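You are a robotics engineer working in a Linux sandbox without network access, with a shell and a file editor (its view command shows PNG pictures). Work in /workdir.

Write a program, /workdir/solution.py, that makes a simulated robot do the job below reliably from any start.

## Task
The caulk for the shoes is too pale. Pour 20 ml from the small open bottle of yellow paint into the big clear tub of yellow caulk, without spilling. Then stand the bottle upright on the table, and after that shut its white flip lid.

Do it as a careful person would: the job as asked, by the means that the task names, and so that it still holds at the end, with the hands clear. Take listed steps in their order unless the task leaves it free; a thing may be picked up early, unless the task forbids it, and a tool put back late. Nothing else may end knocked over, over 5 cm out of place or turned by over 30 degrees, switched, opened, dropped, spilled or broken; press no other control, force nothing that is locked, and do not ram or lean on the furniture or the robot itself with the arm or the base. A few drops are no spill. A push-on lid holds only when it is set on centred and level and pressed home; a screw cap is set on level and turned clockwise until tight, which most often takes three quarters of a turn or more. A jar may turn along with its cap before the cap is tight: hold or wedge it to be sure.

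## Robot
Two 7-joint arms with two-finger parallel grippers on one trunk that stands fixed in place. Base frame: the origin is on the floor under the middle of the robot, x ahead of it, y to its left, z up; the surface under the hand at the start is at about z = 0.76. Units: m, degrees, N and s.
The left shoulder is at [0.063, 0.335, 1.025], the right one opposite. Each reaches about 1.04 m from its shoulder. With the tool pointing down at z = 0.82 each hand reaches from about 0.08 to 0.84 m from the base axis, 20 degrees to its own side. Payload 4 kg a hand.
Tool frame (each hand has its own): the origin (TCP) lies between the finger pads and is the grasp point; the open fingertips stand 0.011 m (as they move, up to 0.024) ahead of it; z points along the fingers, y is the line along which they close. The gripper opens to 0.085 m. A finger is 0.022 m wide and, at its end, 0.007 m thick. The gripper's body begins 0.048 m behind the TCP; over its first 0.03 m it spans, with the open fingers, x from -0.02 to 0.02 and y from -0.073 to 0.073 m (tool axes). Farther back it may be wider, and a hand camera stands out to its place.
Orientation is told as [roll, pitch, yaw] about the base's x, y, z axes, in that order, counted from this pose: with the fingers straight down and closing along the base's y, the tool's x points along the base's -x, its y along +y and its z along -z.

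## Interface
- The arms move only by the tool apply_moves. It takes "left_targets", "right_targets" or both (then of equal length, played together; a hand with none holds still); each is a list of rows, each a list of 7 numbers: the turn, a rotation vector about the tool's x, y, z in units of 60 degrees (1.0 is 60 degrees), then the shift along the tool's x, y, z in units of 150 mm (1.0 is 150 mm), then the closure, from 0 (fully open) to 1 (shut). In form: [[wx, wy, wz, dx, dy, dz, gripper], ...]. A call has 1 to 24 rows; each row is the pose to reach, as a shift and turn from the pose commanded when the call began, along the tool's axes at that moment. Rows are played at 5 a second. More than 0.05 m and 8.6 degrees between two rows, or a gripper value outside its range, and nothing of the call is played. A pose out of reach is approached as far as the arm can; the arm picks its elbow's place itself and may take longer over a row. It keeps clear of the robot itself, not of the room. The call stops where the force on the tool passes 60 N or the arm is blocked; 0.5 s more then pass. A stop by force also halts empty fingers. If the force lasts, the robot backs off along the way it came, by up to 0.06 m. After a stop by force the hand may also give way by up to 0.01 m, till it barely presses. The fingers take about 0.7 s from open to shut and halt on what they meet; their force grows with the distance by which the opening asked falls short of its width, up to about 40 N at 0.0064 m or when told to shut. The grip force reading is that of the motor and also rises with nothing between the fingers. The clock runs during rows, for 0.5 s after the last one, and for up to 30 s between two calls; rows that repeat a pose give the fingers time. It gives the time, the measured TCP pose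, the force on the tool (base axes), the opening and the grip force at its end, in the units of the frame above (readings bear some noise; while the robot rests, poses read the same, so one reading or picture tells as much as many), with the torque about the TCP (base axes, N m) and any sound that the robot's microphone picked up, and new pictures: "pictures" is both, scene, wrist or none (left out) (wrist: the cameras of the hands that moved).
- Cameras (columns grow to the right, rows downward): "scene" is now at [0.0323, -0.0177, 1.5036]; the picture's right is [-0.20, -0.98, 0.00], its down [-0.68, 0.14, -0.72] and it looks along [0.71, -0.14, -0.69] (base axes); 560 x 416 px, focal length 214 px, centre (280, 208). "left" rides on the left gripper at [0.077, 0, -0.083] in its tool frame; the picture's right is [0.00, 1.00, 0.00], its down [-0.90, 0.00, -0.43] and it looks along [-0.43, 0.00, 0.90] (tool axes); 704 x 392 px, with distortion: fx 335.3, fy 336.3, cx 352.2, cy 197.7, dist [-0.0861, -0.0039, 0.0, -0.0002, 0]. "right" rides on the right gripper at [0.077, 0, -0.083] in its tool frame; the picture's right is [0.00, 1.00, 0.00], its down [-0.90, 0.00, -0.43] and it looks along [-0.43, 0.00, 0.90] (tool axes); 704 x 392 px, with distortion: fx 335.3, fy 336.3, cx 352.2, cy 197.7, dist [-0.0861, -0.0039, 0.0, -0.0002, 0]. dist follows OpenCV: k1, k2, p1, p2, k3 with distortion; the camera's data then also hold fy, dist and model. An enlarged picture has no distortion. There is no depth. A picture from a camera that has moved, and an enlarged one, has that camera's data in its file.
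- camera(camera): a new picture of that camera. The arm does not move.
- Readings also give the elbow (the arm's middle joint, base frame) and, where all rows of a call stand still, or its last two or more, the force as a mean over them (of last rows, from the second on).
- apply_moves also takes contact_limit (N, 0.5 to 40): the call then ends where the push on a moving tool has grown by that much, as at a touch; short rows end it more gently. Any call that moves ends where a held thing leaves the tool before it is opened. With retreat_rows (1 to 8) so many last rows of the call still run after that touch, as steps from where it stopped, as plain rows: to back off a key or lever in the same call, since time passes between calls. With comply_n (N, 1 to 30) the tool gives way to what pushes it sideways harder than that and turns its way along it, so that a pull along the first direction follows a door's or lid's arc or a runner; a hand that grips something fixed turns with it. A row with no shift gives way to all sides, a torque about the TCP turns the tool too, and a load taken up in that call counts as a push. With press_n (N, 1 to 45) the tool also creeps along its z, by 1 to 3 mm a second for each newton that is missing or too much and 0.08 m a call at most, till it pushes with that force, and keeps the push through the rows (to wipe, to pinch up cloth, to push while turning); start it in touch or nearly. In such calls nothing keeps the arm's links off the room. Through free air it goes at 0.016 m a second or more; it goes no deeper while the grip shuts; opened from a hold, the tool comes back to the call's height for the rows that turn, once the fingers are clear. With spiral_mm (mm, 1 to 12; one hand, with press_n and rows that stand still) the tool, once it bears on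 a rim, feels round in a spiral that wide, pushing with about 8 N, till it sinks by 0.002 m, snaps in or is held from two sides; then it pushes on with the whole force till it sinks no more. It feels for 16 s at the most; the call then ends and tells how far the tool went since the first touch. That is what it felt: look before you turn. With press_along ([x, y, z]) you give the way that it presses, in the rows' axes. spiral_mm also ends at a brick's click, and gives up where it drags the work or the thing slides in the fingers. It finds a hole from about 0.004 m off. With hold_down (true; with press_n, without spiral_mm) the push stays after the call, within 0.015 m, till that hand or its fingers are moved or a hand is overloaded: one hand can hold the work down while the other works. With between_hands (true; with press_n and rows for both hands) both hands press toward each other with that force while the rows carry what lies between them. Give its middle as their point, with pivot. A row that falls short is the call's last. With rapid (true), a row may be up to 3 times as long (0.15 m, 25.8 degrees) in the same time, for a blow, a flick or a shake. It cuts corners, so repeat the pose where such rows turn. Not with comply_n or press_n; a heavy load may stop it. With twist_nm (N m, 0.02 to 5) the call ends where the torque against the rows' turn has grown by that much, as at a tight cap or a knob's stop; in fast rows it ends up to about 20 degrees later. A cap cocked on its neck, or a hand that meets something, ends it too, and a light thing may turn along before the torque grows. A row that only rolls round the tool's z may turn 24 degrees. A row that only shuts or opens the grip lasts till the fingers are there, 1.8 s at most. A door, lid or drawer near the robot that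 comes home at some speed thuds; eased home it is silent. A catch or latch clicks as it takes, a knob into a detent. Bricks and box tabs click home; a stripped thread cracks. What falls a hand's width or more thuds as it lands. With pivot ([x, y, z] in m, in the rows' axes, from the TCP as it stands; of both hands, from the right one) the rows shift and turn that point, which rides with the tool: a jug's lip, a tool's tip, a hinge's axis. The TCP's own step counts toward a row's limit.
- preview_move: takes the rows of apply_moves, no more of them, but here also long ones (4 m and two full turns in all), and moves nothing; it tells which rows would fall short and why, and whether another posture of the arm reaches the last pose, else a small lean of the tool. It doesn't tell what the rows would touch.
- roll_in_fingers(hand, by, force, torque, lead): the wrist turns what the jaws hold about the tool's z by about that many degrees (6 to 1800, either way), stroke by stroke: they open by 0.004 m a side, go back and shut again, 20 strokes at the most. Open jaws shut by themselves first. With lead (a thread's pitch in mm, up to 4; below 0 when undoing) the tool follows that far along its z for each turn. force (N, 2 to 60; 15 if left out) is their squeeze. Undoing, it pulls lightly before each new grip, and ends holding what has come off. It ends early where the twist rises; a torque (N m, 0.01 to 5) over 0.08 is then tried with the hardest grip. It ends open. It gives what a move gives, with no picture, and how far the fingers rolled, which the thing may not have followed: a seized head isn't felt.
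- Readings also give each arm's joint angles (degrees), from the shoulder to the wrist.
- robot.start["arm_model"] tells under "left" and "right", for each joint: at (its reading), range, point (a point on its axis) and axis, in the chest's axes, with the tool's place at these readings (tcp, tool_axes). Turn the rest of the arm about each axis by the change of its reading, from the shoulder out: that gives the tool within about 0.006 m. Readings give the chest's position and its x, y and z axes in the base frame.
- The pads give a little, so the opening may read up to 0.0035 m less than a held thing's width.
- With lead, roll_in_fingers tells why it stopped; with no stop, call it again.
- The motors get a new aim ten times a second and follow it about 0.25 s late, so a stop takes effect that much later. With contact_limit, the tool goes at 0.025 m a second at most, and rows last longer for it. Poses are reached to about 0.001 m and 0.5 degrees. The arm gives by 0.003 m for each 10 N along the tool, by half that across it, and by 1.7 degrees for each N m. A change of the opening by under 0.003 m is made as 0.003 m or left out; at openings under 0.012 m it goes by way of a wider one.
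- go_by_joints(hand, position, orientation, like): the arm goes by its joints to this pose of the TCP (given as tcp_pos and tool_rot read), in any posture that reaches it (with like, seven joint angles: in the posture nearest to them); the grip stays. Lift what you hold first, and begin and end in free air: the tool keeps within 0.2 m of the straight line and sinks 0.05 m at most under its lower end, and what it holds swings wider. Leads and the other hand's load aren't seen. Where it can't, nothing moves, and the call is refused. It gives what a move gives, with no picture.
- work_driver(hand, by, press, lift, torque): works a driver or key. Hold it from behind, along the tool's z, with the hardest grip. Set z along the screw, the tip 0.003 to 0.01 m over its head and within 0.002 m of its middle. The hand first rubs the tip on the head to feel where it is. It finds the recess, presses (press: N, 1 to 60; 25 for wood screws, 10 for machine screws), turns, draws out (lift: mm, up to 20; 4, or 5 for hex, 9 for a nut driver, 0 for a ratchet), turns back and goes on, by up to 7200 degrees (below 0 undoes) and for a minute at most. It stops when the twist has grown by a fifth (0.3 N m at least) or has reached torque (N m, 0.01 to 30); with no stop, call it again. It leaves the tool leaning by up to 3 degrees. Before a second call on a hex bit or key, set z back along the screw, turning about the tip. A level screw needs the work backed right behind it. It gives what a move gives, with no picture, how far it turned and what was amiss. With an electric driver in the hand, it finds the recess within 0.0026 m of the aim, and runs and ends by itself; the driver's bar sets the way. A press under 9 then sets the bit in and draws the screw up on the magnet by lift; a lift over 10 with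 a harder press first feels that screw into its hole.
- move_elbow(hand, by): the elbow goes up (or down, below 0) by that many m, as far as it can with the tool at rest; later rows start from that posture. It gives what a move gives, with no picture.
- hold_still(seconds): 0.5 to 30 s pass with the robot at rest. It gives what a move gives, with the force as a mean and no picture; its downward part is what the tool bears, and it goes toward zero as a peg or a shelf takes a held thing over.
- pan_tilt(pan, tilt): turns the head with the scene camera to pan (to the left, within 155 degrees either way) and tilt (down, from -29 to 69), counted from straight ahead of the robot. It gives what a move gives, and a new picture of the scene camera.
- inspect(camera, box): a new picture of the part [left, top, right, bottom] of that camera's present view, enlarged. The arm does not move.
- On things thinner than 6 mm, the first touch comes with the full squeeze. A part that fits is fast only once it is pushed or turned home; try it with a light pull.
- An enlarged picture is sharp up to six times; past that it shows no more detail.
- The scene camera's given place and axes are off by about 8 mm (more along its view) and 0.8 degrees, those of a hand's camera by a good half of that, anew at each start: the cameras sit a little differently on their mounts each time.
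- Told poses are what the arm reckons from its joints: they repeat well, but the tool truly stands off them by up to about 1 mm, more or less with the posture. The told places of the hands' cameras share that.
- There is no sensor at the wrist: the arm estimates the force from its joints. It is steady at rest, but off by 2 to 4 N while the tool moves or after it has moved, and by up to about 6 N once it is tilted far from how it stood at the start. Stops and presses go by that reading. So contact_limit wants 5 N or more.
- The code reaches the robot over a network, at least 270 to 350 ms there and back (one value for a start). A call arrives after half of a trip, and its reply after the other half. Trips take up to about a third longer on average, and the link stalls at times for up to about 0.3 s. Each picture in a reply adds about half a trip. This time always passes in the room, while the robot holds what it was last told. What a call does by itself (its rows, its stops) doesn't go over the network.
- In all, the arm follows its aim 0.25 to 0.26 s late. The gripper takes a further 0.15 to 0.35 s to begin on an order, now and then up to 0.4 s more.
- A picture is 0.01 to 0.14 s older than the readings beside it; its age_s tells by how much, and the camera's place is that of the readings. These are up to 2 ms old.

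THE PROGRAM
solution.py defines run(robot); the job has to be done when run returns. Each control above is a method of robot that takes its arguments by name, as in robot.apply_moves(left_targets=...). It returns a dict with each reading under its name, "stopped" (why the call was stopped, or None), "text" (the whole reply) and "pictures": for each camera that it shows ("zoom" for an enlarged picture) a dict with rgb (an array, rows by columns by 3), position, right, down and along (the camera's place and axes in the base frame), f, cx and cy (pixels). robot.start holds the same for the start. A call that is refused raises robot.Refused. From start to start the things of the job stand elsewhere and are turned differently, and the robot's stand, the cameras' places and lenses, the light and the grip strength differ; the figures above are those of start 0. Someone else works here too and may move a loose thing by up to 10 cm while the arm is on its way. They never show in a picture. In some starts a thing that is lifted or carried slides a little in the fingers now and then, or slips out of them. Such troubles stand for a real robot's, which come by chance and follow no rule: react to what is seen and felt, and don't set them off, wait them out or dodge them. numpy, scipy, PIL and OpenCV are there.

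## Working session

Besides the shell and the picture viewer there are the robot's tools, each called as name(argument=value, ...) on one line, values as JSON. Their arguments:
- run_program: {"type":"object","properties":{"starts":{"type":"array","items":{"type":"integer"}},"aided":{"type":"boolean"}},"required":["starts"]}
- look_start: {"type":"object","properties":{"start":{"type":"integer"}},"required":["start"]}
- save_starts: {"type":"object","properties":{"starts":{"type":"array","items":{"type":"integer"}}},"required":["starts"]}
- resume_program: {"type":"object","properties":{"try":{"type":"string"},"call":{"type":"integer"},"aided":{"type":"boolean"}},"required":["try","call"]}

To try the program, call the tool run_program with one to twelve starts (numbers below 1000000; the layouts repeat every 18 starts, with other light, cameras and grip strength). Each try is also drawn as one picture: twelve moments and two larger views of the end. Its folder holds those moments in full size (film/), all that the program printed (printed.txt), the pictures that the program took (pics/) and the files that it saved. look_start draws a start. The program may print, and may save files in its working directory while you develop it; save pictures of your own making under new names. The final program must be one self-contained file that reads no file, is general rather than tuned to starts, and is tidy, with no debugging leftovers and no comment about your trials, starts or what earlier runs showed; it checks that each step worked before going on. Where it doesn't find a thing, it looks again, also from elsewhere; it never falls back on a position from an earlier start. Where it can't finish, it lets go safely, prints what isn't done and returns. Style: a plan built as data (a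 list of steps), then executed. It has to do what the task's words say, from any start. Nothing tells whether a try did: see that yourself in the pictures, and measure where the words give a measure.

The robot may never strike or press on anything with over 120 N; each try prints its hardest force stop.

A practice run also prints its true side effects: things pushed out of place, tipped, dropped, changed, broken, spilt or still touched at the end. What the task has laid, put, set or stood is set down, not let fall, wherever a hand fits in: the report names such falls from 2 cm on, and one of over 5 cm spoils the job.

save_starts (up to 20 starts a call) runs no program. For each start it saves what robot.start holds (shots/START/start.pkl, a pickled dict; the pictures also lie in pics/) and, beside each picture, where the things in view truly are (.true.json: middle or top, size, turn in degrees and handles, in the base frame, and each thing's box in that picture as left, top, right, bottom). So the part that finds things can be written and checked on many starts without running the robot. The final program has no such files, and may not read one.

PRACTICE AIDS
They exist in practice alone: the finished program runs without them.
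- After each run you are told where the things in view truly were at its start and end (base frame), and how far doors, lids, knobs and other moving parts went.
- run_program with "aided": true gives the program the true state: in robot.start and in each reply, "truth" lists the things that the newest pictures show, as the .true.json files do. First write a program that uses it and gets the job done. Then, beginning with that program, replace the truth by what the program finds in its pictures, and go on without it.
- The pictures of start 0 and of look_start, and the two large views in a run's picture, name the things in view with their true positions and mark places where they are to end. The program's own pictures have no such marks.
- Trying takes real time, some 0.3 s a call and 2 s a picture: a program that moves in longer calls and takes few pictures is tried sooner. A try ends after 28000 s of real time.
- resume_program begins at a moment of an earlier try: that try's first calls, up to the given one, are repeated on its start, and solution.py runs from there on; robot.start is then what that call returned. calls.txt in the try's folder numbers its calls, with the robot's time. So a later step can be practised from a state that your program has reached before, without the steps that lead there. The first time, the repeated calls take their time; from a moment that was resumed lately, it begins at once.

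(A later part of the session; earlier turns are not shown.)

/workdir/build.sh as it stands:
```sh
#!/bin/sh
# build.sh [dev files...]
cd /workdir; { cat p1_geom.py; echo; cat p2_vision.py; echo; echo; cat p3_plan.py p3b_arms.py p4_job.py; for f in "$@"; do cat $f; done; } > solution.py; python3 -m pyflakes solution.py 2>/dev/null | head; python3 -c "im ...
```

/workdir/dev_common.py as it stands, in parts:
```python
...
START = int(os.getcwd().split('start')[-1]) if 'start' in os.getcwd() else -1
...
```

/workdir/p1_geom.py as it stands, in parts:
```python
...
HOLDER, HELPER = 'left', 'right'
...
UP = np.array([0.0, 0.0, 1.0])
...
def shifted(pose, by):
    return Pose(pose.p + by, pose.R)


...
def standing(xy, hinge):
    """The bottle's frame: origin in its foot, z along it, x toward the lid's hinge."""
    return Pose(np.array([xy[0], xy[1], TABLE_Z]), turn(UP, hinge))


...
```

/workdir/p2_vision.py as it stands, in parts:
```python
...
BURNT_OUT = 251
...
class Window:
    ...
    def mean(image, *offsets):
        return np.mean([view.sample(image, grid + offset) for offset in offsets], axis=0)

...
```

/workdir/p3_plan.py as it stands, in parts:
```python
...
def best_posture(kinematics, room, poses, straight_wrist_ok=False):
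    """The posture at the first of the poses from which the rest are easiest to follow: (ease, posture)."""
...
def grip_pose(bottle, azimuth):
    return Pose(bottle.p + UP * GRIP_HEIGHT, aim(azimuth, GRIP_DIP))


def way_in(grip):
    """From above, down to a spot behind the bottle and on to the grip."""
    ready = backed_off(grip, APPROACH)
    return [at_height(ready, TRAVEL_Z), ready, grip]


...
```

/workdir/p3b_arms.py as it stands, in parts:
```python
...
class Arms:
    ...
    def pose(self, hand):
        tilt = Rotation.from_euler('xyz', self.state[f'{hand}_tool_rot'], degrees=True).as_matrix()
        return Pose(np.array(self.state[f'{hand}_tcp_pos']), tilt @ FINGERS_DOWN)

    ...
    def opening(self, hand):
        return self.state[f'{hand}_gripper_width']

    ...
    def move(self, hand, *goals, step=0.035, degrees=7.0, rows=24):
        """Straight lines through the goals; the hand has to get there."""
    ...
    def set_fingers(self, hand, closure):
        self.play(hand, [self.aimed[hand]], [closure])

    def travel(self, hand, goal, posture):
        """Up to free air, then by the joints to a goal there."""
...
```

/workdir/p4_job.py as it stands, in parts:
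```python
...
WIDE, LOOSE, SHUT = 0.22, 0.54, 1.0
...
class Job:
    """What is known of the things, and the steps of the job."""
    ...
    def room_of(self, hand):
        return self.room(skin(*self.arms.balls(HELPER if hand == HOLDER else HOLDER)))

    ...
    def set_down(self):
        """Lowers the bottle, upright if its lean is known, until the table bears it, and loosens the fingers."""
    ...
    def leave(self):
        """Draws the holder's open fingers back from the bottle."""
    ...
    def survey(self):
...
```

run_program(starts=[20,28,29,30,34,35,55,60], aided=true)

```text
start 20: the program ran to its end; ended at 625 s after 380 calls; force stops 0; side effects: none; picture: runs/029_start20/film.png
truly, at the start (base frame, m): paint bottle middle [0.813, -0.089, 0.811], turned 132.0 degrees; ice cream tub middle [0.454, -0.108, 0.828], turned -139.0 degrees; craft table top [0.71, -0.075, 0.76], turned -90.0 degrees
truly, at the end (base frame, m): paint bottle middle [0.542, 0.078, 0.811], turned 133.0 degrees; ice cream tub middle [0.454, -0.108, 0.828], turned -139.0 degrees; craft table top [0.71, -0.075, 0.76], turned -90.0 degrees; flip lid middle [0.542, 0.078, 0.865], turned to -0.0 degrees (shut 0.0, open 150.0); gun trigger middle [0.643, 0.265, 0.779], turned to -0.0 degrees (shut 0.0, open 42.0); caulking gun middle [0.701, 0.235, 0.782], turned -43.0 degrees; plunger rod middle [0.662, 0.323, 0.789], slid to 0.1072 (shut 0.0, open 0.2); release tab middle [0.643, 0.339, 0.789], turned to -0.0 degrees (shut 0.0, open 10.0); half-used caulk cartridge middle [0.784, 0.205, 0.788], turned -44.0 degrees
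truly, parts that move: shoe strap turns from -58 (shut) to 70 (open) degrees: -58 at the start, -58 to -58 on the way, -58 at the end; flip lid turns from 0 (shut) to 150 (open) degrees: 128 at the start, -0 to 128.7 on the way, -0 at the end; release tab turns from 0 (shut) to 10 (open) degrees: -0 at the start, -0 to -0 on the way, -0 at the end; plunger rod slides from 0 (shut) to 200 (open) mm: 107.2 at the start, 107.2 to 107.2 on the way, 107.2 at the end; gun trigger turns from 0 (shut) to 42 (open) degrees: -0 at the start, -0 to -0 on the way, -0 at the end; shoe strap turns from -58 (shut) to 70 (open) degrees: -58 at the start, -58 to -58 on the way, -58 at the end; shoe strap turns from -58 (shut) to 70 (open) degrees: -58 at the start, -58 to -58 on the way, -58 at the end
Could not bring the bottle to a clear spot, its hinge toward the helper yet: the bottle slid in the fingers.
Could not pour 20 ml into the tub yet: the bottle slid in the fingers.
Poured 20.0 ml by weight; the bottle stands with its lid shut.

start 28: the program ran to its end; ended at 526 s after 333 calls; force stops 0; side effects: none; picture: runs/029_start28/film.png
truly, at the start (base frame, m): paint bottle middle [0.767, -0.042, 0.811], turned 55.0 degrees; ice cream tub middle [0.322, -0.081, 0.828], turned 46.0 degrees; craft table top [0.66, -0.025, 0.76], turned -90.0 degrees; flip lid middle [0.746, -0.027, 0.872], turned to 128.0 degrees (shut 0.0, open 150.0)
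truly, at the end (base frame, m): paint bottle middle [0.543, 0.088, 0.811], turned 132.0 degrees; ice cream tub middle [0.322, -0.081, 0.828], turned 46.0 degrees; craft table top [0.66, -0.025, 0.76], turned -90.0 degrees; flip lid middle [0.543, 0.088, 0.865], turned to -0.0 degrees (shut 0.0, open 150.0); gun trigger middle [0.593, 0.315, 0.779], turned to -0.0 degrees (shut 0.0, open 42.0); caulking gun middle [0.651, 0.285, 0.782], turned -43.0 degrees; half-used caulk cartridge middle [0.734, 0.255, 0.788], turned -44.0 degrees; plunger rod middle [0.612, 0.373, 0.789], slid to 0.1072 (shut 0.0, open 0.2); release tab middle [0.593, 0.389, 0.789], turned to -0.0 degrees (shut 0.0, open 10.0); shoe strap middle [0.745, -0.196, 0.892], turned to -58.0 degrees (shut -58.0, open 70.0); plastic spatula middle [0.57, -0.233, 0.764], turned 27.0 degrees; caulked platform shoe middle [0.741, -0.187, 0.866], turned -66.0 degrees; clear square lid middle [0.81, 0.08, 0.763], turned -68.0 degrees; plastic spoon middle [0.833, 0.125, 0.766], turned -20.0 degrees
truly, parts that move: flip lid turns from 0 (shut) to 150 (open) degrees: 128 at the start, -0 to 128 on the way, -0 at the end; shoe strap turns from -58 (shut) to 70 (open) degrees: -58 at the start, -58 to -58 on the way, -58 at the end; plunger rod slides from 0 (shut) to 200 (open) mm: 107.2 at the start, 107.2 to 107.2 on the way, 107.2 at the end; release tab turns from 0 (shut) to 10 (open) degrees: -0 at the start, -0 to -0 on the way, -0 at the end; gun trigger turns from 0 (shut) to 42 (open) degrees: -0 at the start, -0 to -0 on the way, -0 at the end; shoe strap turns from -58 (shut) to 70 (open) degrees: -58 at the start, -58 to -58 on the way, -58 at the end; shoe strap turns from -58 (shut) to 70 (open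) degrees: -58 at the start, -58 to -58 on the way, -58 at the end
Could not bring the bottle to a clear spot, its hinge toward the helper yet: the bottle slid in the fingers.
Poured 21.2 ml by weight; the bottle stands with its lid shut.

start 29: the program ran to its end; ended at 465 s after 249 calls; force stops 0; side effects: none; picture: runs/029_start29/film.png
truly, at the start (base frame, m): paint bottle middle [0.763, 0.01, 0.811], turned 39.0 degrees; ice cream tub middle [0.449, -0.146, 0.828], turned -180.0 degrees; craft table top [0.76, -0.075, 0.76], turned -90.0 degrees; flip lid middle [0.747, 0.03, 0.872], turned to 128.0 degrees (shut 0.0, open 150.0); gun trigger middle [0.693, 0.265, 0.779], turned to -0.0 degrees (shut 0.0, open 42.0); release tab middle [0.693, 0.339, 0.789], turned to -0.0 degrees (shut 0.0, open 10.0)
truly, at the end (base frame, m): paint bottle middle [0.763, 0.01, 0.811], turned 39.0 degrees; ice cream tub middle [0.449, -0.146, 0.828], turned -180.0 degrees; craft table top [0.76, -0.075, 0.76], turned -90.0 degrees; flip lid middle [0.747, 0.03, 0.872], turned to 128.0 degrees (shut 0.0, open 150.0); half-used caulk cartridge middle [0.834, 0.205, 0.788], turned -44.0 degrees; caulking gun middle [0.751, 0.235, 0.782], turned -43.0 degrees; clear square lid middle [0.91, 0.03, 0.763], turned -68.0 degrees; gun trigger middle [0.693, 0.265, 0.779], turned to -0.0 degrees (shut 0.0, open 42.0); plastic spoon middle [0.933, 0.075, 0.766], turned -20.0 degrees; plastic spatula middle [0.67, -0.283, 0.764], turned 27.0 degrees; plunger rod middle [0.712, 0.323, 0.789], slid to 0.1072 (shut 0.0, open 0.2); jar cap middle [1.017, -0.052, 0.825], turned -88.0 degrees; shoe strap middle [0.845, -0.246, 0.892], turned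 to -58.0 degrees (shut -58.0, open 70.0); release tab middle [0.693, 0.339, 0.789], turned to -0.0 degrees (shut 0.0, open 10.0); square bead jar middle [1.017, -0.052, 0.794], turned -88.0 degrees; caulked platform shoe middle [0.841, -0.237, 0.866], turned -66.0 degrees
truly, parts that move: flip lid turns from 0 (shut) to 150 (open) degrees: 128 at the start, 128 to 128 on the way, 128 at the end; gun trigger turns from 0 (shut) to 42 (open) degrees: -0 at the start, -0 to -0 on the way, -0 at the end; release tab turns from 0 (shut) to 10 (open) degrees: -0 at the start, -0 to -0 on the way, -0 at the end; shoe strap turns from -58 (shut) to 70 (open) degrees: -58 at the start, -58 to -58 on the way, -58 at the end; plunger rod slides from 0 (shut) to 200 (open) mm: 107.2 at the start, 107.2 to 107.2 on the way, 107.2 at the end
Could not bring the bottle to a clear spot, its hinge toward the helper yet: the bottle does not stand where it was seen before.
Could not bring the bottle to a clear spot, its hinge toward the helper yet: the bottle does not stand where it was seen before.
Could not bring the bottle to a clear spot, its hinge toward the helper yet: the bottle does not stand where it was seen before.
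Could not bring the bottle to a clear spot, its hinge toward the helper yet: the bottle does not stand where it was seen before.
Could not bring the bottle to a clear spot, its hinge toward the helper yet: the bottle does not stand where it was seen before.
Could not bring the bottle to a clear spot, its hinge toward the helper yet: the bottle does not stand where it was seen before.
Could not bring the bottle to a clear spot, its hinge toward the helper yet: the bottle does not stand where it was seen before.
Could not bring the bottle to a clear spot, its hinge toward the helper yet: the bottle does not stand where it was seen before.
Not done: find the tub and the bottle; see how the lid stands; bring the bottle to a clear spot, its hinge toward the helper; weigh the bottle; pour 20 ml into the tub; stand the bottle upright on the table; shut the lid; clear the hands.

start 30: the program ran to its end; ended at 601 s after 367 calls; force stops 0; side effects: none; picture: runs/029_start30/film.png
truly, at the start (base frame, m): paint bottle middle [0.765, -0.063, 0.811], turned 11.0 degrees; ice cream tub middle [0.432, -0.073, 0.828], turned 85.0 degrees; craft table top [0.71, -0.075, 0.76], turned -90.0 degrees; flip lid middle [0.76, -0.038, 0.872], turned to 128.0 degrees (shut 0.0, open 150.0); plastic spatula middle [0.62, -0.283, 0.764], turned 27.0 degrees
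truly, at the end (base frame, m): paint bottle middle [0.594, 0.085, 0.811], turned 132.0 degrees; ice cream tub middle [0.432, -0.073, 0.828], turned 85.0 degrees; craft table top [0.71, -0.075, 0.76], turned -90.0 degrees; flip lid middle [0.595, 0.085, 0.865], turned to -0.0 degrees (shut 0.0, open 150.0); gun trigger middle [0.643, 0.265, 0.779], turned to -0.0 degrees (shut 0.0, open 42.0); caulking gun middle [0.701, 0.235, 0.782], turned -43.0 degrees; plunger rod middle [0.662, 0.323, 0.789], slid to 0.1072 (shut 0.0, open 0.2); release tab middle [0.643, 0.339, 0.789], turned to -0.0 degrees (shut 0.0, open 10.0); half-used caulk cartridge middle [0.784, 0.205, 0.788], turned -44.0 degrees; shoe strap middle [0.795, -0.246, 0.892], turned to -58.0 degrees (shut -58.0, open 70.0); clear square lid middle [0.86, 0.03, 0.763], turned -68.0 degrees; plastic spatula middle [0.62, -0.283, 0.764], turned 27.0 degrees; caulked platform shoe middle [0.791, -0.237, 0.866], turned -66.0 degrees; plastic spoon middle [0.883, 0.075, 0.766], turned -20.0 degrees
truly, parts that move: flip lid turns from 0 (shut) to 150 (open) degrees: 128 at the start, -0 to 128.9 on the way, -0 at the end; shoe strap turns from -58 (shut) to 70 (open) degrees: -58 at the start, -58 to -58 on the way, -58 at the end; release tab turns from 0 (shut) to 10 (open) degrees: -0 at the start, -0 to -0 on the way, -0 at the end; plunger rod slides from 0 (shut) to 200 (open) mm: 107.2 at the start, 107.2 to 107.2 on the way, 107.2 at the end; gun trigger turns from 0 (shut) to 42 (open) degrees: -0 at the start, -0 to -0 on the way, -0 at the end; shoe strap turns from -58 (shut) to 70 (open) degrees: -58 at the start, -58 to -58 on the way, -58 at the end; shoe strap turns from -58 (shut) to 70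 (open) degrees: -58 at the start, -58 to -58 on the way, -58 at the end
Poured 19.8 ml by weight; the bottle stands with its lid shut.

start 34: the program ran to its end; ended at 565 s after 345 calls; force stops 0; side effects: none; picture: runs/029_start34/film.png
truly, at the start (base frame, m): paint bottle middle [0.711, -0.036, 0.811], turned -49.0 degrees; ice cream tub middle [0.49, -0.071, 0.828], turned -18.0 degrees; craft table top [0.66, -0.075, 0.76], turned -90.0 degrees; flip lid middle [0.73, -0.019, 0.872], turned to 128.0 degrees (shut 0.0, open 150.0); gun trigger middle [0.593, 0.265, 0.779], turned to -0.0 degrees (shut 0.0, open 42.0); release tab middle [0.593, 0.339, 0.789], turned to -0.0 degrees (shut 0.0, open 10.0); caulking gun middle [0.651, 0.235, 0.782], turned -43.0 degrees; plunger rod middle [0.612, 0.323, 0.789], slid to 0.1072 (shut 0.0, open 0.2); half-used caulk cartridge middle [0.734, 0.205, 0.788], turned -43.0 degrees
truly, at the end (base frame, m): paint bottle middle [0.538, 0.102, 0.811], turned 161.0 degrees; ice cream tub middle [0.49, -0.071, 0.828], turned -18.0 degrees; craft table top [0.66, -0.075, 0.76], turned -90.0 degrees; flip lid middle [0.538, 0.102, 0.865], turned to -0.0 degrees (shut 0.0, open 150.0); gun trigger middle [0.593, 0.265, 0.779], turned to -0.0 degrees (shut 0.0, open 42.0); caulking gun middle [0.651, 0.235, 0.782], turned -43.0 degrees; plunger rod middle [0.612, 0.323, 0.789], slid to 0.1072 (shut 0.0, open 0.2); release tab middle [0.593, 0.339, 0.789], turned to -0.0 degrees (shut 0.0, open 10.0); half-used caulk cartridge middle [0.734, 0.205, 0.788], turned -43.0 degrees; caulked platform shoe middle [0.741, -0.237, 0.866], turned -66.0 degrees; clear square lid middle [0.81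, 0.03, 0.763], turned -68.0 degrees; plastic spatula middle [0.57, -0.283, 0.764], turned 27.0 degrees
truly, parts that move: flip lid turns from 0 (shut) to 150 (open) degrees: 128 at the start, -0 to 128.9 on the way, -0 at the end; gun trigger turns from 0 (shut) to 42 (open) degrees: -0 at the start, -0 to -0 on the way, -0 at the end; release tab turns from 0 (shut) to 10 (open) degrees: -0 at the start, -0 to -0 on the way, -0 at the end; plunger rod slides from 0 (shut) to 200 (open) mm: 107.2 at the start, 107.2 to 107.2 on the way, 107.2 at the end; shoe strap turns from -58 (shut) to 70 (open) degrees: -58 at the start, -58 to -58 on the way, -58 at the end
Poured 20.0 ml by weight; the bottle stands with its lid shut.

start 35: the program ran to its end; ended at 668 s after 407 calls; force stops 0; side effects: none; picture: runs/029_start35/film.png
truly, at the start (base frame, m): paint bottle middle [0.677, -0.058, 0.811], turned -42.0 degrees; ice cream tub middle [0.476, -0.075, 0.828], turned 148.0 degrees; craft table top [0.71, -0.075, 0.76], turned -90.0 degrees; flip lid middle [0.694, -0.039, 0.872], turned to 128.0 degrees (shut 0.0, open 150.0); gun trigger middle [0.643, 0.265, 0.779], turned to -0.0 degrees (shut 0.0, open 42.0); caulking gun middle [0.701, 0.235, 0.782], turned -43.0 degrees; release tab middle [0.643, 0.339, 0.789], turned to -0.0 degrees (shut 0.0, open 10.0)
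truly, at the end (base frame, m): paint bottle middle [0.523, 0.122, 0.811], turned 133.0 degrees; ice cream tub middle [0.476, -0.075, 0.828], turned 148.0 degrees; craft table top [0.71, -0.075, 0.76], turned -90.0 degrees; flip lid middle [0.523, 0.123, 0.865], turned to -0.0 degrees (shut 0.0, open 150.0); gun trigger middle [0.643, 0.265, 0.779], turned to -0.0 degrees (shut 0.0, open 42.0); caulking gun middle [0.701, 0.235, 0.782], turned -43.0 degrees; plunger rod middle [0.662, 0.323, 0.789], slid to 0.1072 (shut 0.0, open 0.2); release tab middle [0.643, 0.339, 0.789], turned to -0.0 degrees (shut 0.0, open 10.0); half-used caulk cartridge middle [0.784, 0.205, 0.788], turned -44.0 degrees
truly, parts that move: flip lid turns from 0 (shut) to 150 (open) degrees: 128 at the start, -0 to 128.9 on the way, -0 at the end; gun trigger turns from 0 (shut) to 42 (open) degrees: -0 at the start, -0 to -0 on the way, -0 at the end; release tab turns from 0 (shut) to 10 (open) degrees: -0 at the start, -0 to -0 on the way, -0 at the end; shoe strap turns from -58 (shut) to 70 (open) degrees: -58 at the start, -58 to -58 on the way, -58 at the end; plunger rod slides from 0 (shut) to 200 (open) mm: 107.2 at the start, 107.2 to 107.2 on the way, 107.2 at the end
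Poured 19.3 ml by weight; the bottle stands with its lid shut.

start 55: the program ran to its end; ended at 517 s after 341 calls; force stops 0; side effects: none; picture: runs/029_start55/film.png
truly, at the start (base frame, m): paint bottle middle [0.788, -0.046, 0.811], turned 114.0 degrees; ice cream tub middle [0.461, -0.156, 0.828], turned 22.0 degrees; craft table top [0.76, -0.075, 0.76], turned -90.0 degrees; flip lid middle [0.765, -0.057, 0.872], turned to 128.0 degrees (shut 0.0, open 150.0); gun trigger middle [0.693, 0.265, 0.779], turned to -0.0 degrees (shut 0.0, open 42.0)
truly, at the end (base frame, m): paint bottle middle [0.545, 0.099, 0.811], turned 132.0 degrees; ice cream tub middle [0.461, -0.156, 0.828], turned 22.0 degrees; craft table top [0.76, -0.075, 0.76], turned -90.0 degrees; flip lid middle [0.545, 0.099, 0.865], turned to -0.0 degrees (shut 0.0, open 150.0); gun trigger middle [0.693, 0.265, 0.779], turned to -0.0 degrees (shut 0.0, open 42.0); caulking gun middle [0.751, 0.235, 0.782], turned -43.0 degrees; release tab middle [0.693, 0.339, 0.789], turned to -0.0 degrees (shut 0.0, open 10.0); plunger rod middle [0.712, 0.323, 0.789], slid to 0.1072 (shut 0.0, open 0.2); half-used caulk cartridge middle [0.834, 0.205, 0.788], turned -43.0 degrees
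truly, parts that move: flip lid turns from 0 (shut) to 150 (open) degrees: 128 at the start, -0 to 128.4 on the way, -0 at the end; gun trigger turns from 0 (shut) to 42 (open) degrees: -0 at the start, -0 to -0 on the way, -0 at the end; shoe strap turns from -58 (shut) to 70 (open) degrees: -58 at the start, -58 to -58 on the way, -58 at the end; release tab turns from 0 (shut) to 10 (open) degrees: -0 at the start, -0 to -0 on the way, -0 at the end; plunger rod slides from 0 (shut) to 200 (open) mm: 107.2 at the start, 107.2 to 107.2 on the way, 107.2 at the end
Could not pour 20 ml into the tub yet: the bottle slid in the fingers.
Poured 19.8 ml by weight; the bottle stands with its lid shut.

start 60: the program ran to its end; ended at 595 s after 435 calls; force stops 0; side effects: none; picture: runs/029_start60/film.png
truly, at the start (base frame, m): paint bottle middle [0.663, 0.087, 0.811], turned 170.0 degrees; ice cream tub middle [0.353, 0.021, 0.828], turned -12.0 degrees; craft table top [0.71, -0.025, 0.76], turned -90.0 degrees; flip lid middle [0.659, 0.061, 0.872], turned to 128.0 degrees (shut 0.0, open 150.0); plastic spatula middle [0.62, -0.233, 0.764], turned 27.0 degrees; shoe strap middle [0.795, -0.196, 0.892], turned to -58.0 degrees (shut -58.0, open 70.0)
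truly, at the end (base frame, m): paint bottle middle [0.552, 0.093, 0.811], turned 178.0 degrees; ice cream tub middle [0.353, 0.021, 0.828], turned -12.0 degrees; craft table top [0.71, -0.025, 0.76], turned -90.0 degrees; flip lid middle [0.552, 0.093, 0.865], turned to -0.0 degrees (shut 0.0, open 150.0); shoe strap middle [0.795, -0.196, 0.892], turned to -58.0 degrees (shut -58.0, open 70.0); gun trigger middle [0.643, 0.315, 0.779], turned to -0.0 degrees (shut 0.0, open 42.0); caulking gun middle [0.701, 0.285, 0.782], turned -43.0 degrees; plunger rod middle [0.662, 0.373, 0.789], slid to 0.1072 (shut 0.0, open 0.2); caulked platform shoe middle [0.791, -0.187, 0.866], turned -66.0 degrees; release tab middle [0.643, 0.389, 0.789], turned to -0.0 degrees (shut 0.0, open 10.0); plastic spatula middle [0.62, -0.233, 0.764], turned 27.0 degrees; half-used caulk cartridge middle [0.784, 0.255, 0.788], turned -44.0 degrees
truly, parts that move: flip lid turns from 0 (shut) to 150 (open) degrees: 128 at the start, -0 to 128.9 on the way, -0 at the end; shoe strap turns from -58 (shut) to 70 (open) degrees: -58 at the start, -58 to -58 on the way, -58 at the end; release tab turns from 0 (shut) to 10 (open) degrees: -0 at the start, -0 to -0 on the way, -0 at the end; plunger rod slides from 0 (shut) to 200 (open) mm: 107.2 at the start, 107.2 to 107.2 on the way, 107.2 at the end; gun trigger turns from 0 (shut) to 42 (open) degrees: -0 at the start, -0 to -0 on the way, -0 at the end
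Poured 20.2 ml by weight; the bottle stands with its lid shut.
```

```bash
cd /workdir; for s in 20 28 29 55; do echo == $s; cat runs/029_start$s/log.txt | cut -c1-200; done
```

```text
== 20
survey t 0-34 wall 37 cpu 0.6 bottle [ 0.824 -0.088] 0 None true ([0.813, -0.089, 0.811], -138.0, 0) around None w None
   pick see the lid -70 ease 1.00 of 1
see_lid t 34-45 wall 16 cpu 1.1 bottle [ 0.81  -0.081] -138 128 true ([0.813, -0.089, 0.811], -138.0, 0) around None w None
   pick work on the bottle (array([0.54, 0.1 , 0.76]), -140) ease 0.33 of 1
   pick carry the bottle to a clear spot (-70, -70) ease 1.00 of 1
   grip t 65.3 z 0.8271 (array([ 0.812, -0.092,  0.806]), 0) ([0.81, -0.086, 0.813], 11) 0.0308
bring t 45-65 wall 35 cpu 3.4 bottle [ 0.809 -0.082] -135 150 true ([0.81, -0.086, 0.813], -137.0, 11) around -70 w None
   recovered t 82.5 ([0.814, -0.095, 0.811], 0)
survey t 82-94 wall 17 cpu 0.5 bottle [ 0.824 -0.088] 0 None true ([0.814, -0.095, 0.811], -138.0, 0) around None w None
   pick see the lid -55 ease 0.91 of 2
see_lid t 94-104 wall 15 cpu 1.1 bottle [ 0.81  -0.088] -138 128 true ([0.814, -0.095, 0.811], -138.0, 0) around None w None
   pick work on the bottle (array([0.54, 0.1 , 0.76]), -140) ease 0.33 of 1
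   pick carry the bottle to a clear spot (-70, -70) ease 1.00 of 1
bring t 104-153 wall 85 cpu 6.9 bottle [0.539 0.103] -138 128 true ([0.542, 0.095, 0.811], -138.0, 0) around None w None
   pick pour -70 ease 0.41 of 1
weigh t 153-325 wall 231 cpu 1.7 bottle [0.54  0.094] -135 150 true ([0.543, 0.087, 0.811], -138.0, 0) around -70 w 0.5385714285714285
   pick watch the tub 70 ease 1.00 of 1
   pick pour -75 ease 0.41 of 5
   grip t 336.0 z 0.8355 (array([0.536, 0.104, 0.811]), 1) ([0.542, 0.087, 0.813], 12) 0.0304
pour t 325-336 wall 23 cpu 1.8 bottle [0.54  0.094] -135 150 true ([0.542, 0.087, 0.813], -137.0, 12) around -70 w 0.5385714285714285
   recovered t 353.1 ([0.546, 0.078, 0.811], 0)
survey t 353-366 wall 47 cpu 0.5 bottle [0.552 0.084] 0 None true ([0.546, 0.078, 0.811], -137.0, 0) around None w 0.5385714285714285
   pick see the lid -85 ease 1.00 of 1
see_lid t 366-374 wall 38 cpu 1.0 bottle [0.545 0.086] -138 128 true ([0.546, 0.078, 0.811], -137.0, 0) around None w 0.5385714285714285
   pick watch the tub 70 ease 1.00 of 1
   pick pour -70 ease 0.41 of 1
   pick pour -75 ease 0.40 of 5
pour t 374-446 wall 326 cpu 7.7 bottle [0.54 0.09] -135 128 true ([0.543, 0.083, 0.811], -138.0, 0) around -70 w None
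weigh t 446-552 wall 305 cpu 0.8 bottle [0.539 0.085] -135 150 true ([0.542, 0.078, 0.811], -138.0, 0) around -70 w 0.30374999999999996
stand t 552-559 wall 20 cpu 0.2 bottle [0.54  0.086] -138 128 true ([0.542, 0.078, 0.811], -138.0, 0) around None w 0.30374999999999996
   press ([0.542, 0.078, 0.811], 0, 22.0) -> ([0.542, 0.079, 0.811], 1, -0.0) True depth 0.0085 [-0.3, -1.8, 5.9] heard: click
shut_lid t 559-618 wall 171 cpu 2.1 bottle [0.543 0.086] -135 0 true ([0.542, 0.078, 0.811], -137.0, 0) around -100 w 0.30374999999999996
clear_hands t 618-624 wall 19 cpu 0.1 bottle [0.544 0.088] -135 0 true ([0.542, 0.078, 0.811], -137.0, 0) around None w 0.30374999999999996
== 28
survey t 0-34 wall 41 cpu 0.5 bottle [ 0.768 -0.04 ] 0 None true ([0.767, -0.042, 0.811], 145.0, 0) around None w None
   pick see the lid -70 ease 0.91 of 1
see_lid t 34-44 wall 14 cpu 1.1 bottle [ 0.768 -0.044] 141 128 true ([0.767, -0.042, 0.811], 145.0, 0) around None w None
   pick work on the bottle (array([0.54, 0.1 , 0.76]), -140) ease 0.33 of 10
   pick carry the bottle to a clear spot (-70, 5) ease 0.79 of 1
   grip t 69.0 z 0.8267 (array([ 0.767, -0.043,  0.832]), 21) ([0.768, -0.042, 0.823], 0) 0.032
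bring t 44-69 wall 46 cpu 5.9 bottle [ 0.768 -0.041] 165 56 true ([0.768, -0.042, 0.823], 145.0, 0) around -70 w None
   recovered t 84.9 ([0.759, -0.019, 0.811], 0)
survey t 85-96 wall 35 cpu 0.5 bottle [ 0.76  -0.016] 0 None true ([0.759, -0.019, 0.811], 147.0, 0) around None w None
   pick see the lid -55 ease 1.00 of 2
see_lid t 96-106 wall 29 cpu 1.0 bottle [ 0.761 -0.021] 150 128 true ([0.759, -0.019, 0.811], 147.0, 0) around None w None
   pick work on the bottle (array([0.54, 0.1 , 0.76]), -140) ease 0.33 of 10
   pick carry the bottle to a clear spot (-70, 5) ease 0.83 of 1
bring t 106-158 wall 94 cpu 9.8 bottle [0.543 0.1  ] -144 128 true ([0.54, 0.1, 0.811], -139.0, 0) around None w None
   pick pour -70 ease 0.41 of 1
weigh t 158-286 wall 173 cpu 1.5 bottle [0.542 0.092] -135 150 true ([0.542, 0.093, 0.811], -137.0, 0) around -70 w 0.5292307692307692
   pick watch the tub 70 ease 1.00 of 1
   pick pour -75 ease 0.41 of 5
   grip t 330.8 z 0.9907 (array([ 0.319, -0.086,  0.986]), 2) ([0.318, -0.081, 0.986], 3) 0.03
pour t 286-351 wall 282 cpu 7.2 bottle [0.542 0.092] -135 150 true ([0.542, 0.093, 0.811], -138.0, 0) around -70 w None
weigh t 351-454 wall 400 cpu 0.9 bottle [0.543 0.087] -135 150 true ([0.543, 0.088, 0.811], -137.0, 0) around -70 w 0.28
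stand t 454-462 wall 22 cpu 0.2 bottle [0.545 0.085] -138 128 true ([0.543, 0.088, 0.811], -137.0, 0) around None w 0.28
   press ([0.543, 0.088, 0.811], 0, 31.6) -> ([0.543, 0.088, 0.811], 0, -0.0) True depth 0.0086 [0.8, -1.1, -0.8] heard: click
shut_lid t 462-518 wall 189 cpu 1.9 bottle [0.543 0.087] -135 0 true ([0.543, 0.088, 0.811], -138.0, 0) around -85 w 0.28
clear_hands t 518-526 wall 24 cpu 0.2 bottle [0.544 0.085] -135 0 true ([0.543, 0.088, 0.811], -138.0, 0) around None w 0.28
== 29
survey t 0-32 wall 39 cpu 0.7 bottle [0.764 0.016] 0 None true ([0.763, 0.01, 0.811], 129.0, 0) around None w None
   pick see the lid -70 ease 0.99 of 1
see_lid t 32-43 wall 17 cpu 1.1 bottle [0.762 0.008] 129 128 true ([0.763, 0.01, 0.811], 129.0, 0) around None w None
   pick work on the bottle (array([0.54, 0.1 , 0.76]), -140) ease 0.33 of 11
   pick carry the bottle to a clear spot (-85, 5) ease 0.57 of 1
bring t 43-62 wall 34 cpu 5.9 bottle [0.762 0.008] 129 128 true ([0.763, 0.01, 0.811], 129.0, 0) around -85 w None
   recovered t 71.1 ([0.763, 0.01, 0.811], 0)
survey t 71-83 wall 16 cpu 0.5 bottle [0.764 0.016] 0 None true ([0.763, 0.01, 0.811], 129.0, 0) around None w None
   pick see the lid -55 ease 1.00 of 2
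see_lid t 83-93 wall 15 cpu 1.0 bottle [0.763 0.007] 132 128 true ([0.763, 0.01, 0.811], 129.0, 0) around None w None
   pick work on the bottle (array([0.54, 0.1 , 0.76]), -140) ease 0.33 of 11
   pick carry the bottle to a clear spot (-85, 5) ease 0.55 of 1
bring t 93-112 wall 39 cpu 6.1 bottle [0.762 0.008] 129 128 true ([0.763, 0.01, 0.811], 129.0, 0) around -85 w None
   recovered t 123.5 ([0.763, 0.01, 0.811], 0)
survey t 124-134 wall 17 cpu 0.6 bottle [0.764 0.016] 0 None true ([0.763, 0.01, 0.811], 129.0, 0) around None w None
   pick see the lid -40 ease 0.88 of 3
see_lid t 134-145 wall 16 cpu 1.0 bottle [0.764 0.008] 129 128 true ([0.763, 0.01, 0.811], 129.0, 0) around None w None
   pick work on the bottle (array([0.54, 0.1 , 0.76]), -140) ease 0.33 of 11
   pick carry the bottle to a clear spot (-85, 5) ease 0.54 of 1
bring t 145-165 wall 31 cpu 5.6 bottle [0.762 0.008] 132 128 true ([0.763, 0.01, 0.811], 129.0, 0) around -85 w None
   recovered t 174.8 ([0.763, 0.01, 0.811], 0)
survey t 175-185 wall 14 cpu 0.5 bottle [0.764 0.016] 0 None true ([0.763, 0.01, 0.811], 129.0, 0) around None w None
   pick see the lid -10 ease 0.84 of 6
see_lid t 185-203 wall 21 cpu 1.1 bottle [0.765 0.009] 129 128 true ([0.763, 0.01, 0.811], 129.0, 0) around None w None
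   pick work on the bottle (array([0.54, 0.1 , 0.76]), -140) ease 0.33 of 11
   pick carry the bottle to a clear spot (-85, 5) ease 0.50 of 1
bring t 203-232 wall 46 cpu 6.0 bottle [0.762 0.008] 129 128 true ([0.763, 0.01, 0.811], 129.0, 0) around -85 w None
   recovered t 244.1 ([0.763, 0.01, 0.811], 0)
survey t 244-255 wall 19 cpu 0.5 bottle [0.764 0.016] 0 None true ([0.763, 0.01, 0.811], 129.0, 0) around None w None
   pick see the lid 5 ease 1.00 of 6
see_lid t 255-274 wall 24 cpu 1.1 bottle [0.765 0.01 ] 132 128 true ([0.763, 0.01, 0.811], 129.0, 0) around None w None
   pick work on the bottle (array([0.54, 0.1 , 0.76]), -140) ease 0.33 of 11
   pick carry the bottle to a clear spot (-85, 5) ease 0.49 of 1
bring t 274-302 wall 44 cpu 5.7 bottle [0.762 0.008] 129 128 true ([0.763, 0.01, 0.811], 129.0, 0) around -85 w None
   recovered t 311.3 ([0.763, 0.01, 0.811], 0)
survey t 311-322 wall 15 cpu 0.5 bottle [0.764 0.016] 0 None true ([0.763, 0.01, 0.811], 129.0, 0) around None w None
   pick see the lid -70 ease 0.99 of 6
see_lid t 322-332 wall 14 cpu 1.1 bottle [0.762 0.008] 129 128 true ([0.763, 0.01, 0.811], 129.0, 0) around None w None
   pick work on the bottle (array([0.54, 0.1 , 0.76]), -140) ease 0.33 of 11
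   pick carry the bottle to a clear spot (-85, 5) ease 0.57 of 1
bring t 332-351 wall 33 cpu 5.6 bottle [0.762 0.008] 129 128 true ([0.763, 0.01, 0.811], 129.0, 0) around -85 w None
   recovered t 361.0 ([0.763, 0.01, 0.811], 0)
survey t 361-374 wall 21 cpu 0.6 bottle [0.764 0.016] 0 None true ([0.763, 0.01, 0.811], 129.0, 0) around None w None
   pick see the lid -55 ease 1.00 of 6
see_lid t 374-384 wall 15 cpu 1.0 bottle [0.763 0.008] 132 128 true ([0.763, 0.01, 0.811], 129.0, 0) around None w None
   pick work on the bottle (array([0.54, 0.1 , 0.76]), -140) ease 0.33 of 11
   pick carry the bottle to a clear spot (-85, 5) ease 0.55 of 1
bring t 384-403 wall 36 cpu 5.8 bottle [0.762 0.008] 132 128 true ([0.763, 0.01, 0.811], 129.0, 0) around -85 w None
   recovered t 412.4 ([0.763, 0.01, 0.811], 0)
survey t 412-423 wall 17 cpu 0.5 bottle [0.764 0.016] 0 None true ([0.763, 0.01, 0.811], 129.0, 0) around None w None
   pick see the lid -40 ease 0.88 of 6
see_lid t 423-434 wall 16 cpu 0.9 bottle [0.764 0.008] 129 128 true ([0.763, 0.01, 0.811], 129.0, 0) around None w None
   pick work on the bottle (array([0.54, 0.1 , 0.76]), -140) ease 0.33 of 11
   pick carry the bottle to a clear spot (-85, 5) ease 0.54 of 1
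bring t 434-455 wall 33 cpu 5.4 bottle [0.762 0.008] 129 128 true ([0.763, 0.01, 0.811], 129.0, 0) around -85 w None
   recovered t 465.3 ([0.763, 0.01, 0.811], 0)
== 55
survey t 0-37 wall 52 cpu 0.8 bottle [ 0.792 -0.044] 0 None true ([0.788, -0.046, 0.811], -156.0, 0) around None w None
   pick see the lid -70 ease 1.00 of 1
see_lid t 37-49 wall 20 cpu 1.9 bottle [ 0.787 -0.041] -156 128 true ([0.788, -0.046, 0.811], -156.0, 0) around None w None
   pick work on the bottle (array([0.54, 0.1 , 0.76]), -140) ease 0.33 of 6
   pick carry the bottle to a clear spot (-70, -55) ease 0.77 of 1
bring t 49-104 wall 99 cpu 8.3 bottle [0.54  0.103] -138 128 true ([0.542, 0.098, 0.811], -137.0, 0) around None w None
   pick pour -70 ease 0.39 of 1
weigh t 104-220 wall 144 cpu 1.4 bottle [0.547 0.095] -135 150 true ([0.548, 0.091, 0.811], -137.0, 0) around -70 w 0.5284615384615384
   pick watch the tub 70 ease 1.00 of 1
   pick pour -90 ease 0.40 of 5
   grip t 232.3 z 0.8351 (array([0.547, 0.093, 0.807]), 26) ([0.547, 0.094, 0.813], 14) 0.0304
pour t 220-232 wall 25 cpu 1.9 bottle [0.547 0.095] -135 150 true ([0.547, 0.094, 0.813], -135.0, 14) around -70 w 0.5284615384615384
   recovered t 250.1 ([0.542, 0.101, 0.811], 0)
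survey t 250-263 wall 23 cpu 0.5 bottle [0.544 0.104] 0 None true ([0.542, 0.101, 0.811], -127.0, 0) around None w 0.5284615384615384
   pick see the lid -85 ease 1.00 of 1
see_lid t 263-273 wall 16 cpu 1.1 bottle [0.543 0.107] -129 128 true ([0.542, 0.101, 0.811], -127.0, 0) around None w 0.5284615384615384
   pick watch the tub 70 ease 1.00 of 1
   pick pour -70 ease 0.40 of 1
   pick pour -90 ease 0.40 of 5
pour t 273-349 wall 268 cpu 7.6 bottle [0.542 0.105] -126 150 true ([0.543, 0.101, 0.811], -128.0, 0) around -70 w None
weigh t 349-450 wall 269 cpu 0.8 bottle [0.543 0.104] -135 150 true ([0.544, 0.099, 0.811], -137.0, 0) around -70 w 0.2957142857142857
stand t 450-457 wall 19 cpu 0.2 bottle [0.544 0.105] -138 128 true ([0.544, 0.099, 0.811], -137.0, 0) around None w 0.2957142857142857
   press ([0.545, 0.099, 0.811], 0, 28.1) -> ([0.545, 0.099, 0.811], 0, -0.0) True depth 0.0093 [-1.3, 2.2, 3.7] heard: click
shut_lid t 457-510 wall 162 cpu 1.7 bottle [0.545 0.104] -138 0 true ([0.545, 0.099, 0.811], -138.0, 0) around -85 w 0.2957142857142857
clear_hands t 510-517 wall 16 cpu 0.1 bottle [0.546 0.106] -138 0 true ([0.545, 0.099, 0.811], -138.0, 0) around None w 0.2957142857142857
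```

View /workdir/runs/029_start30/film.png

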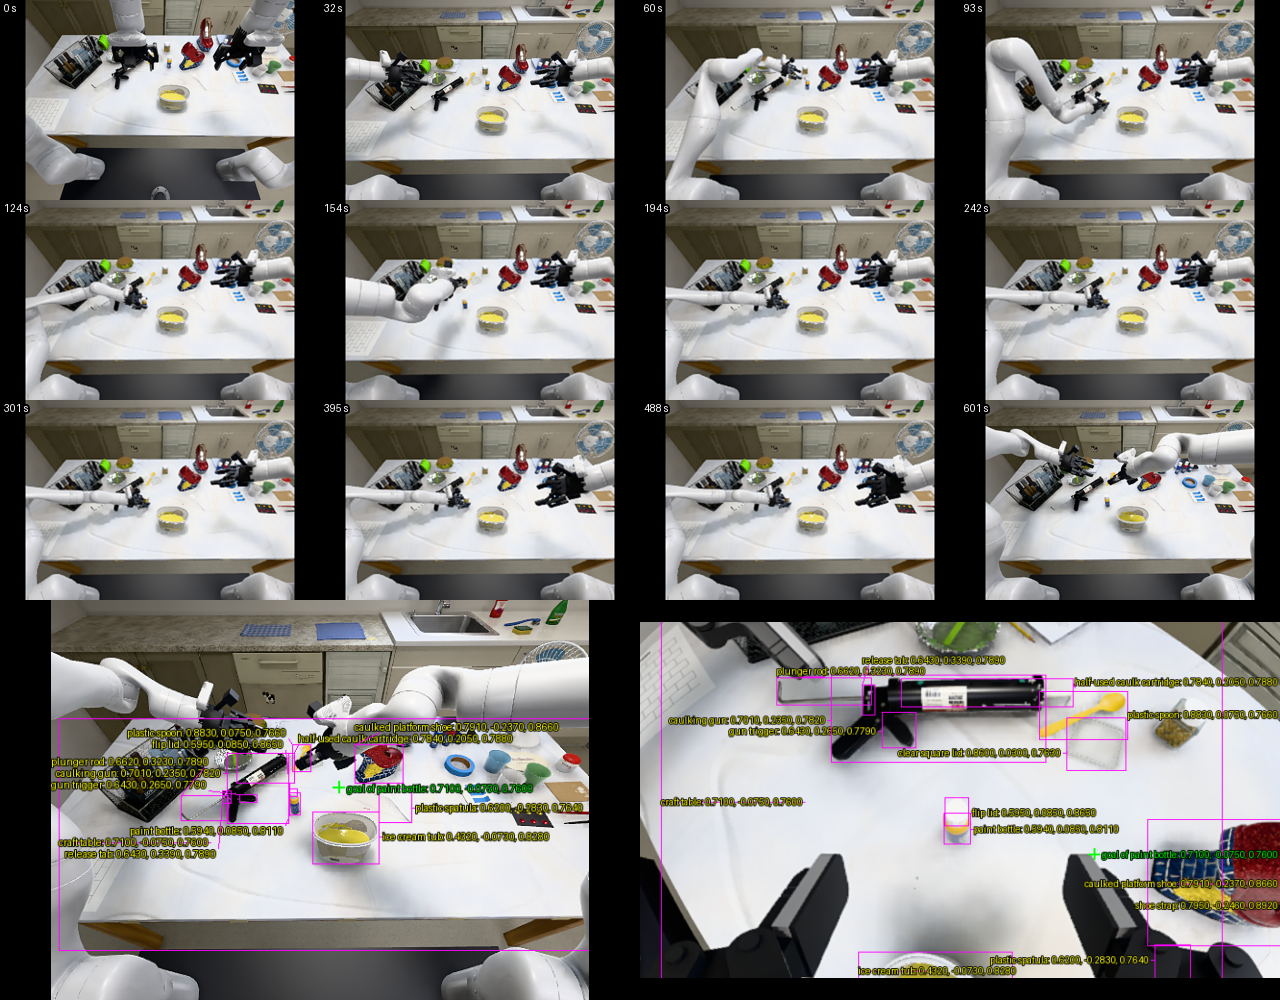

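```bash
cd /workdir && cat > dev_data.py <<'EOF'
def run(robot):
    job = Job(robot); arms = job.arms; D = []
    job.survey()
    def snap(tag):
        pics = []
        while len(pics) < 4 and all((p['pictures']['left']['rgb'].max(axis=2) >= BURNT_OUT).mean() > 0.15 for p in pics):
            pics.append(robot.camera(camera='left'))
        r = min(pics, key=lambda p: (p['pictures']['left']['rgb'].max(axis=2) >= BURNT_OUT).mean())
        D.append(dict(tag=tag, pic=r['pictures']['left'], truth=r['truth'], tool=tuple(arms.pose(HOLDER)), opening=arms.opening(HOLDER)))
        for t in r['truth']:
            if t['name'] == 'paint bottle' and t['tilt'] < 3 and tag != 'lift': job.bottle = standing(t['centre'], t['yaw'] + 90)
    rng = np.random.default_rng(START)
    room = job.room_of(HOLDER)
    try:
        for az in (-70, -100, -40, -10, -85, -55):
            sc, posture = best_posture(arms.kinematics[HOLDER], room, way_in(grip_pose(job.bottle, az)))
            if sc < 0.3: continue
            job.leave()
            arms.travel(HOLDER, way_in(grip_pose(job.bottle, az))[0], posture)
            arms.set_fingers(HOLDER, WIDE)
            for above, tag in ((0.055, 'mid'), (0, 'ready')):
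                arms.move(HOLDER, shifted(way_in(grip_pose(job.bottle, az))[1], UP * above)); snap(tag)
            job.around = az
            g = shifted(grip_pose(job.bottle, az), rng.uniform(-0.006, 0.006, 3) * [1, 1, 0])
            arms.move(HOLDER, g, step=0.015); snap('at')
            arms.set_fingers(HOLDER, SHUT); snap('shut')
            arms.move(HOLDER, shifted(g, UP * 0.012)); snap('lift')
            job.set_down(); snap('down')
    finally:
        pickle.dump(D, open('data.pkl', 'wb'))
EOF
./build.sh dev_common.py dev_data.py
```

```text
(no output)
```

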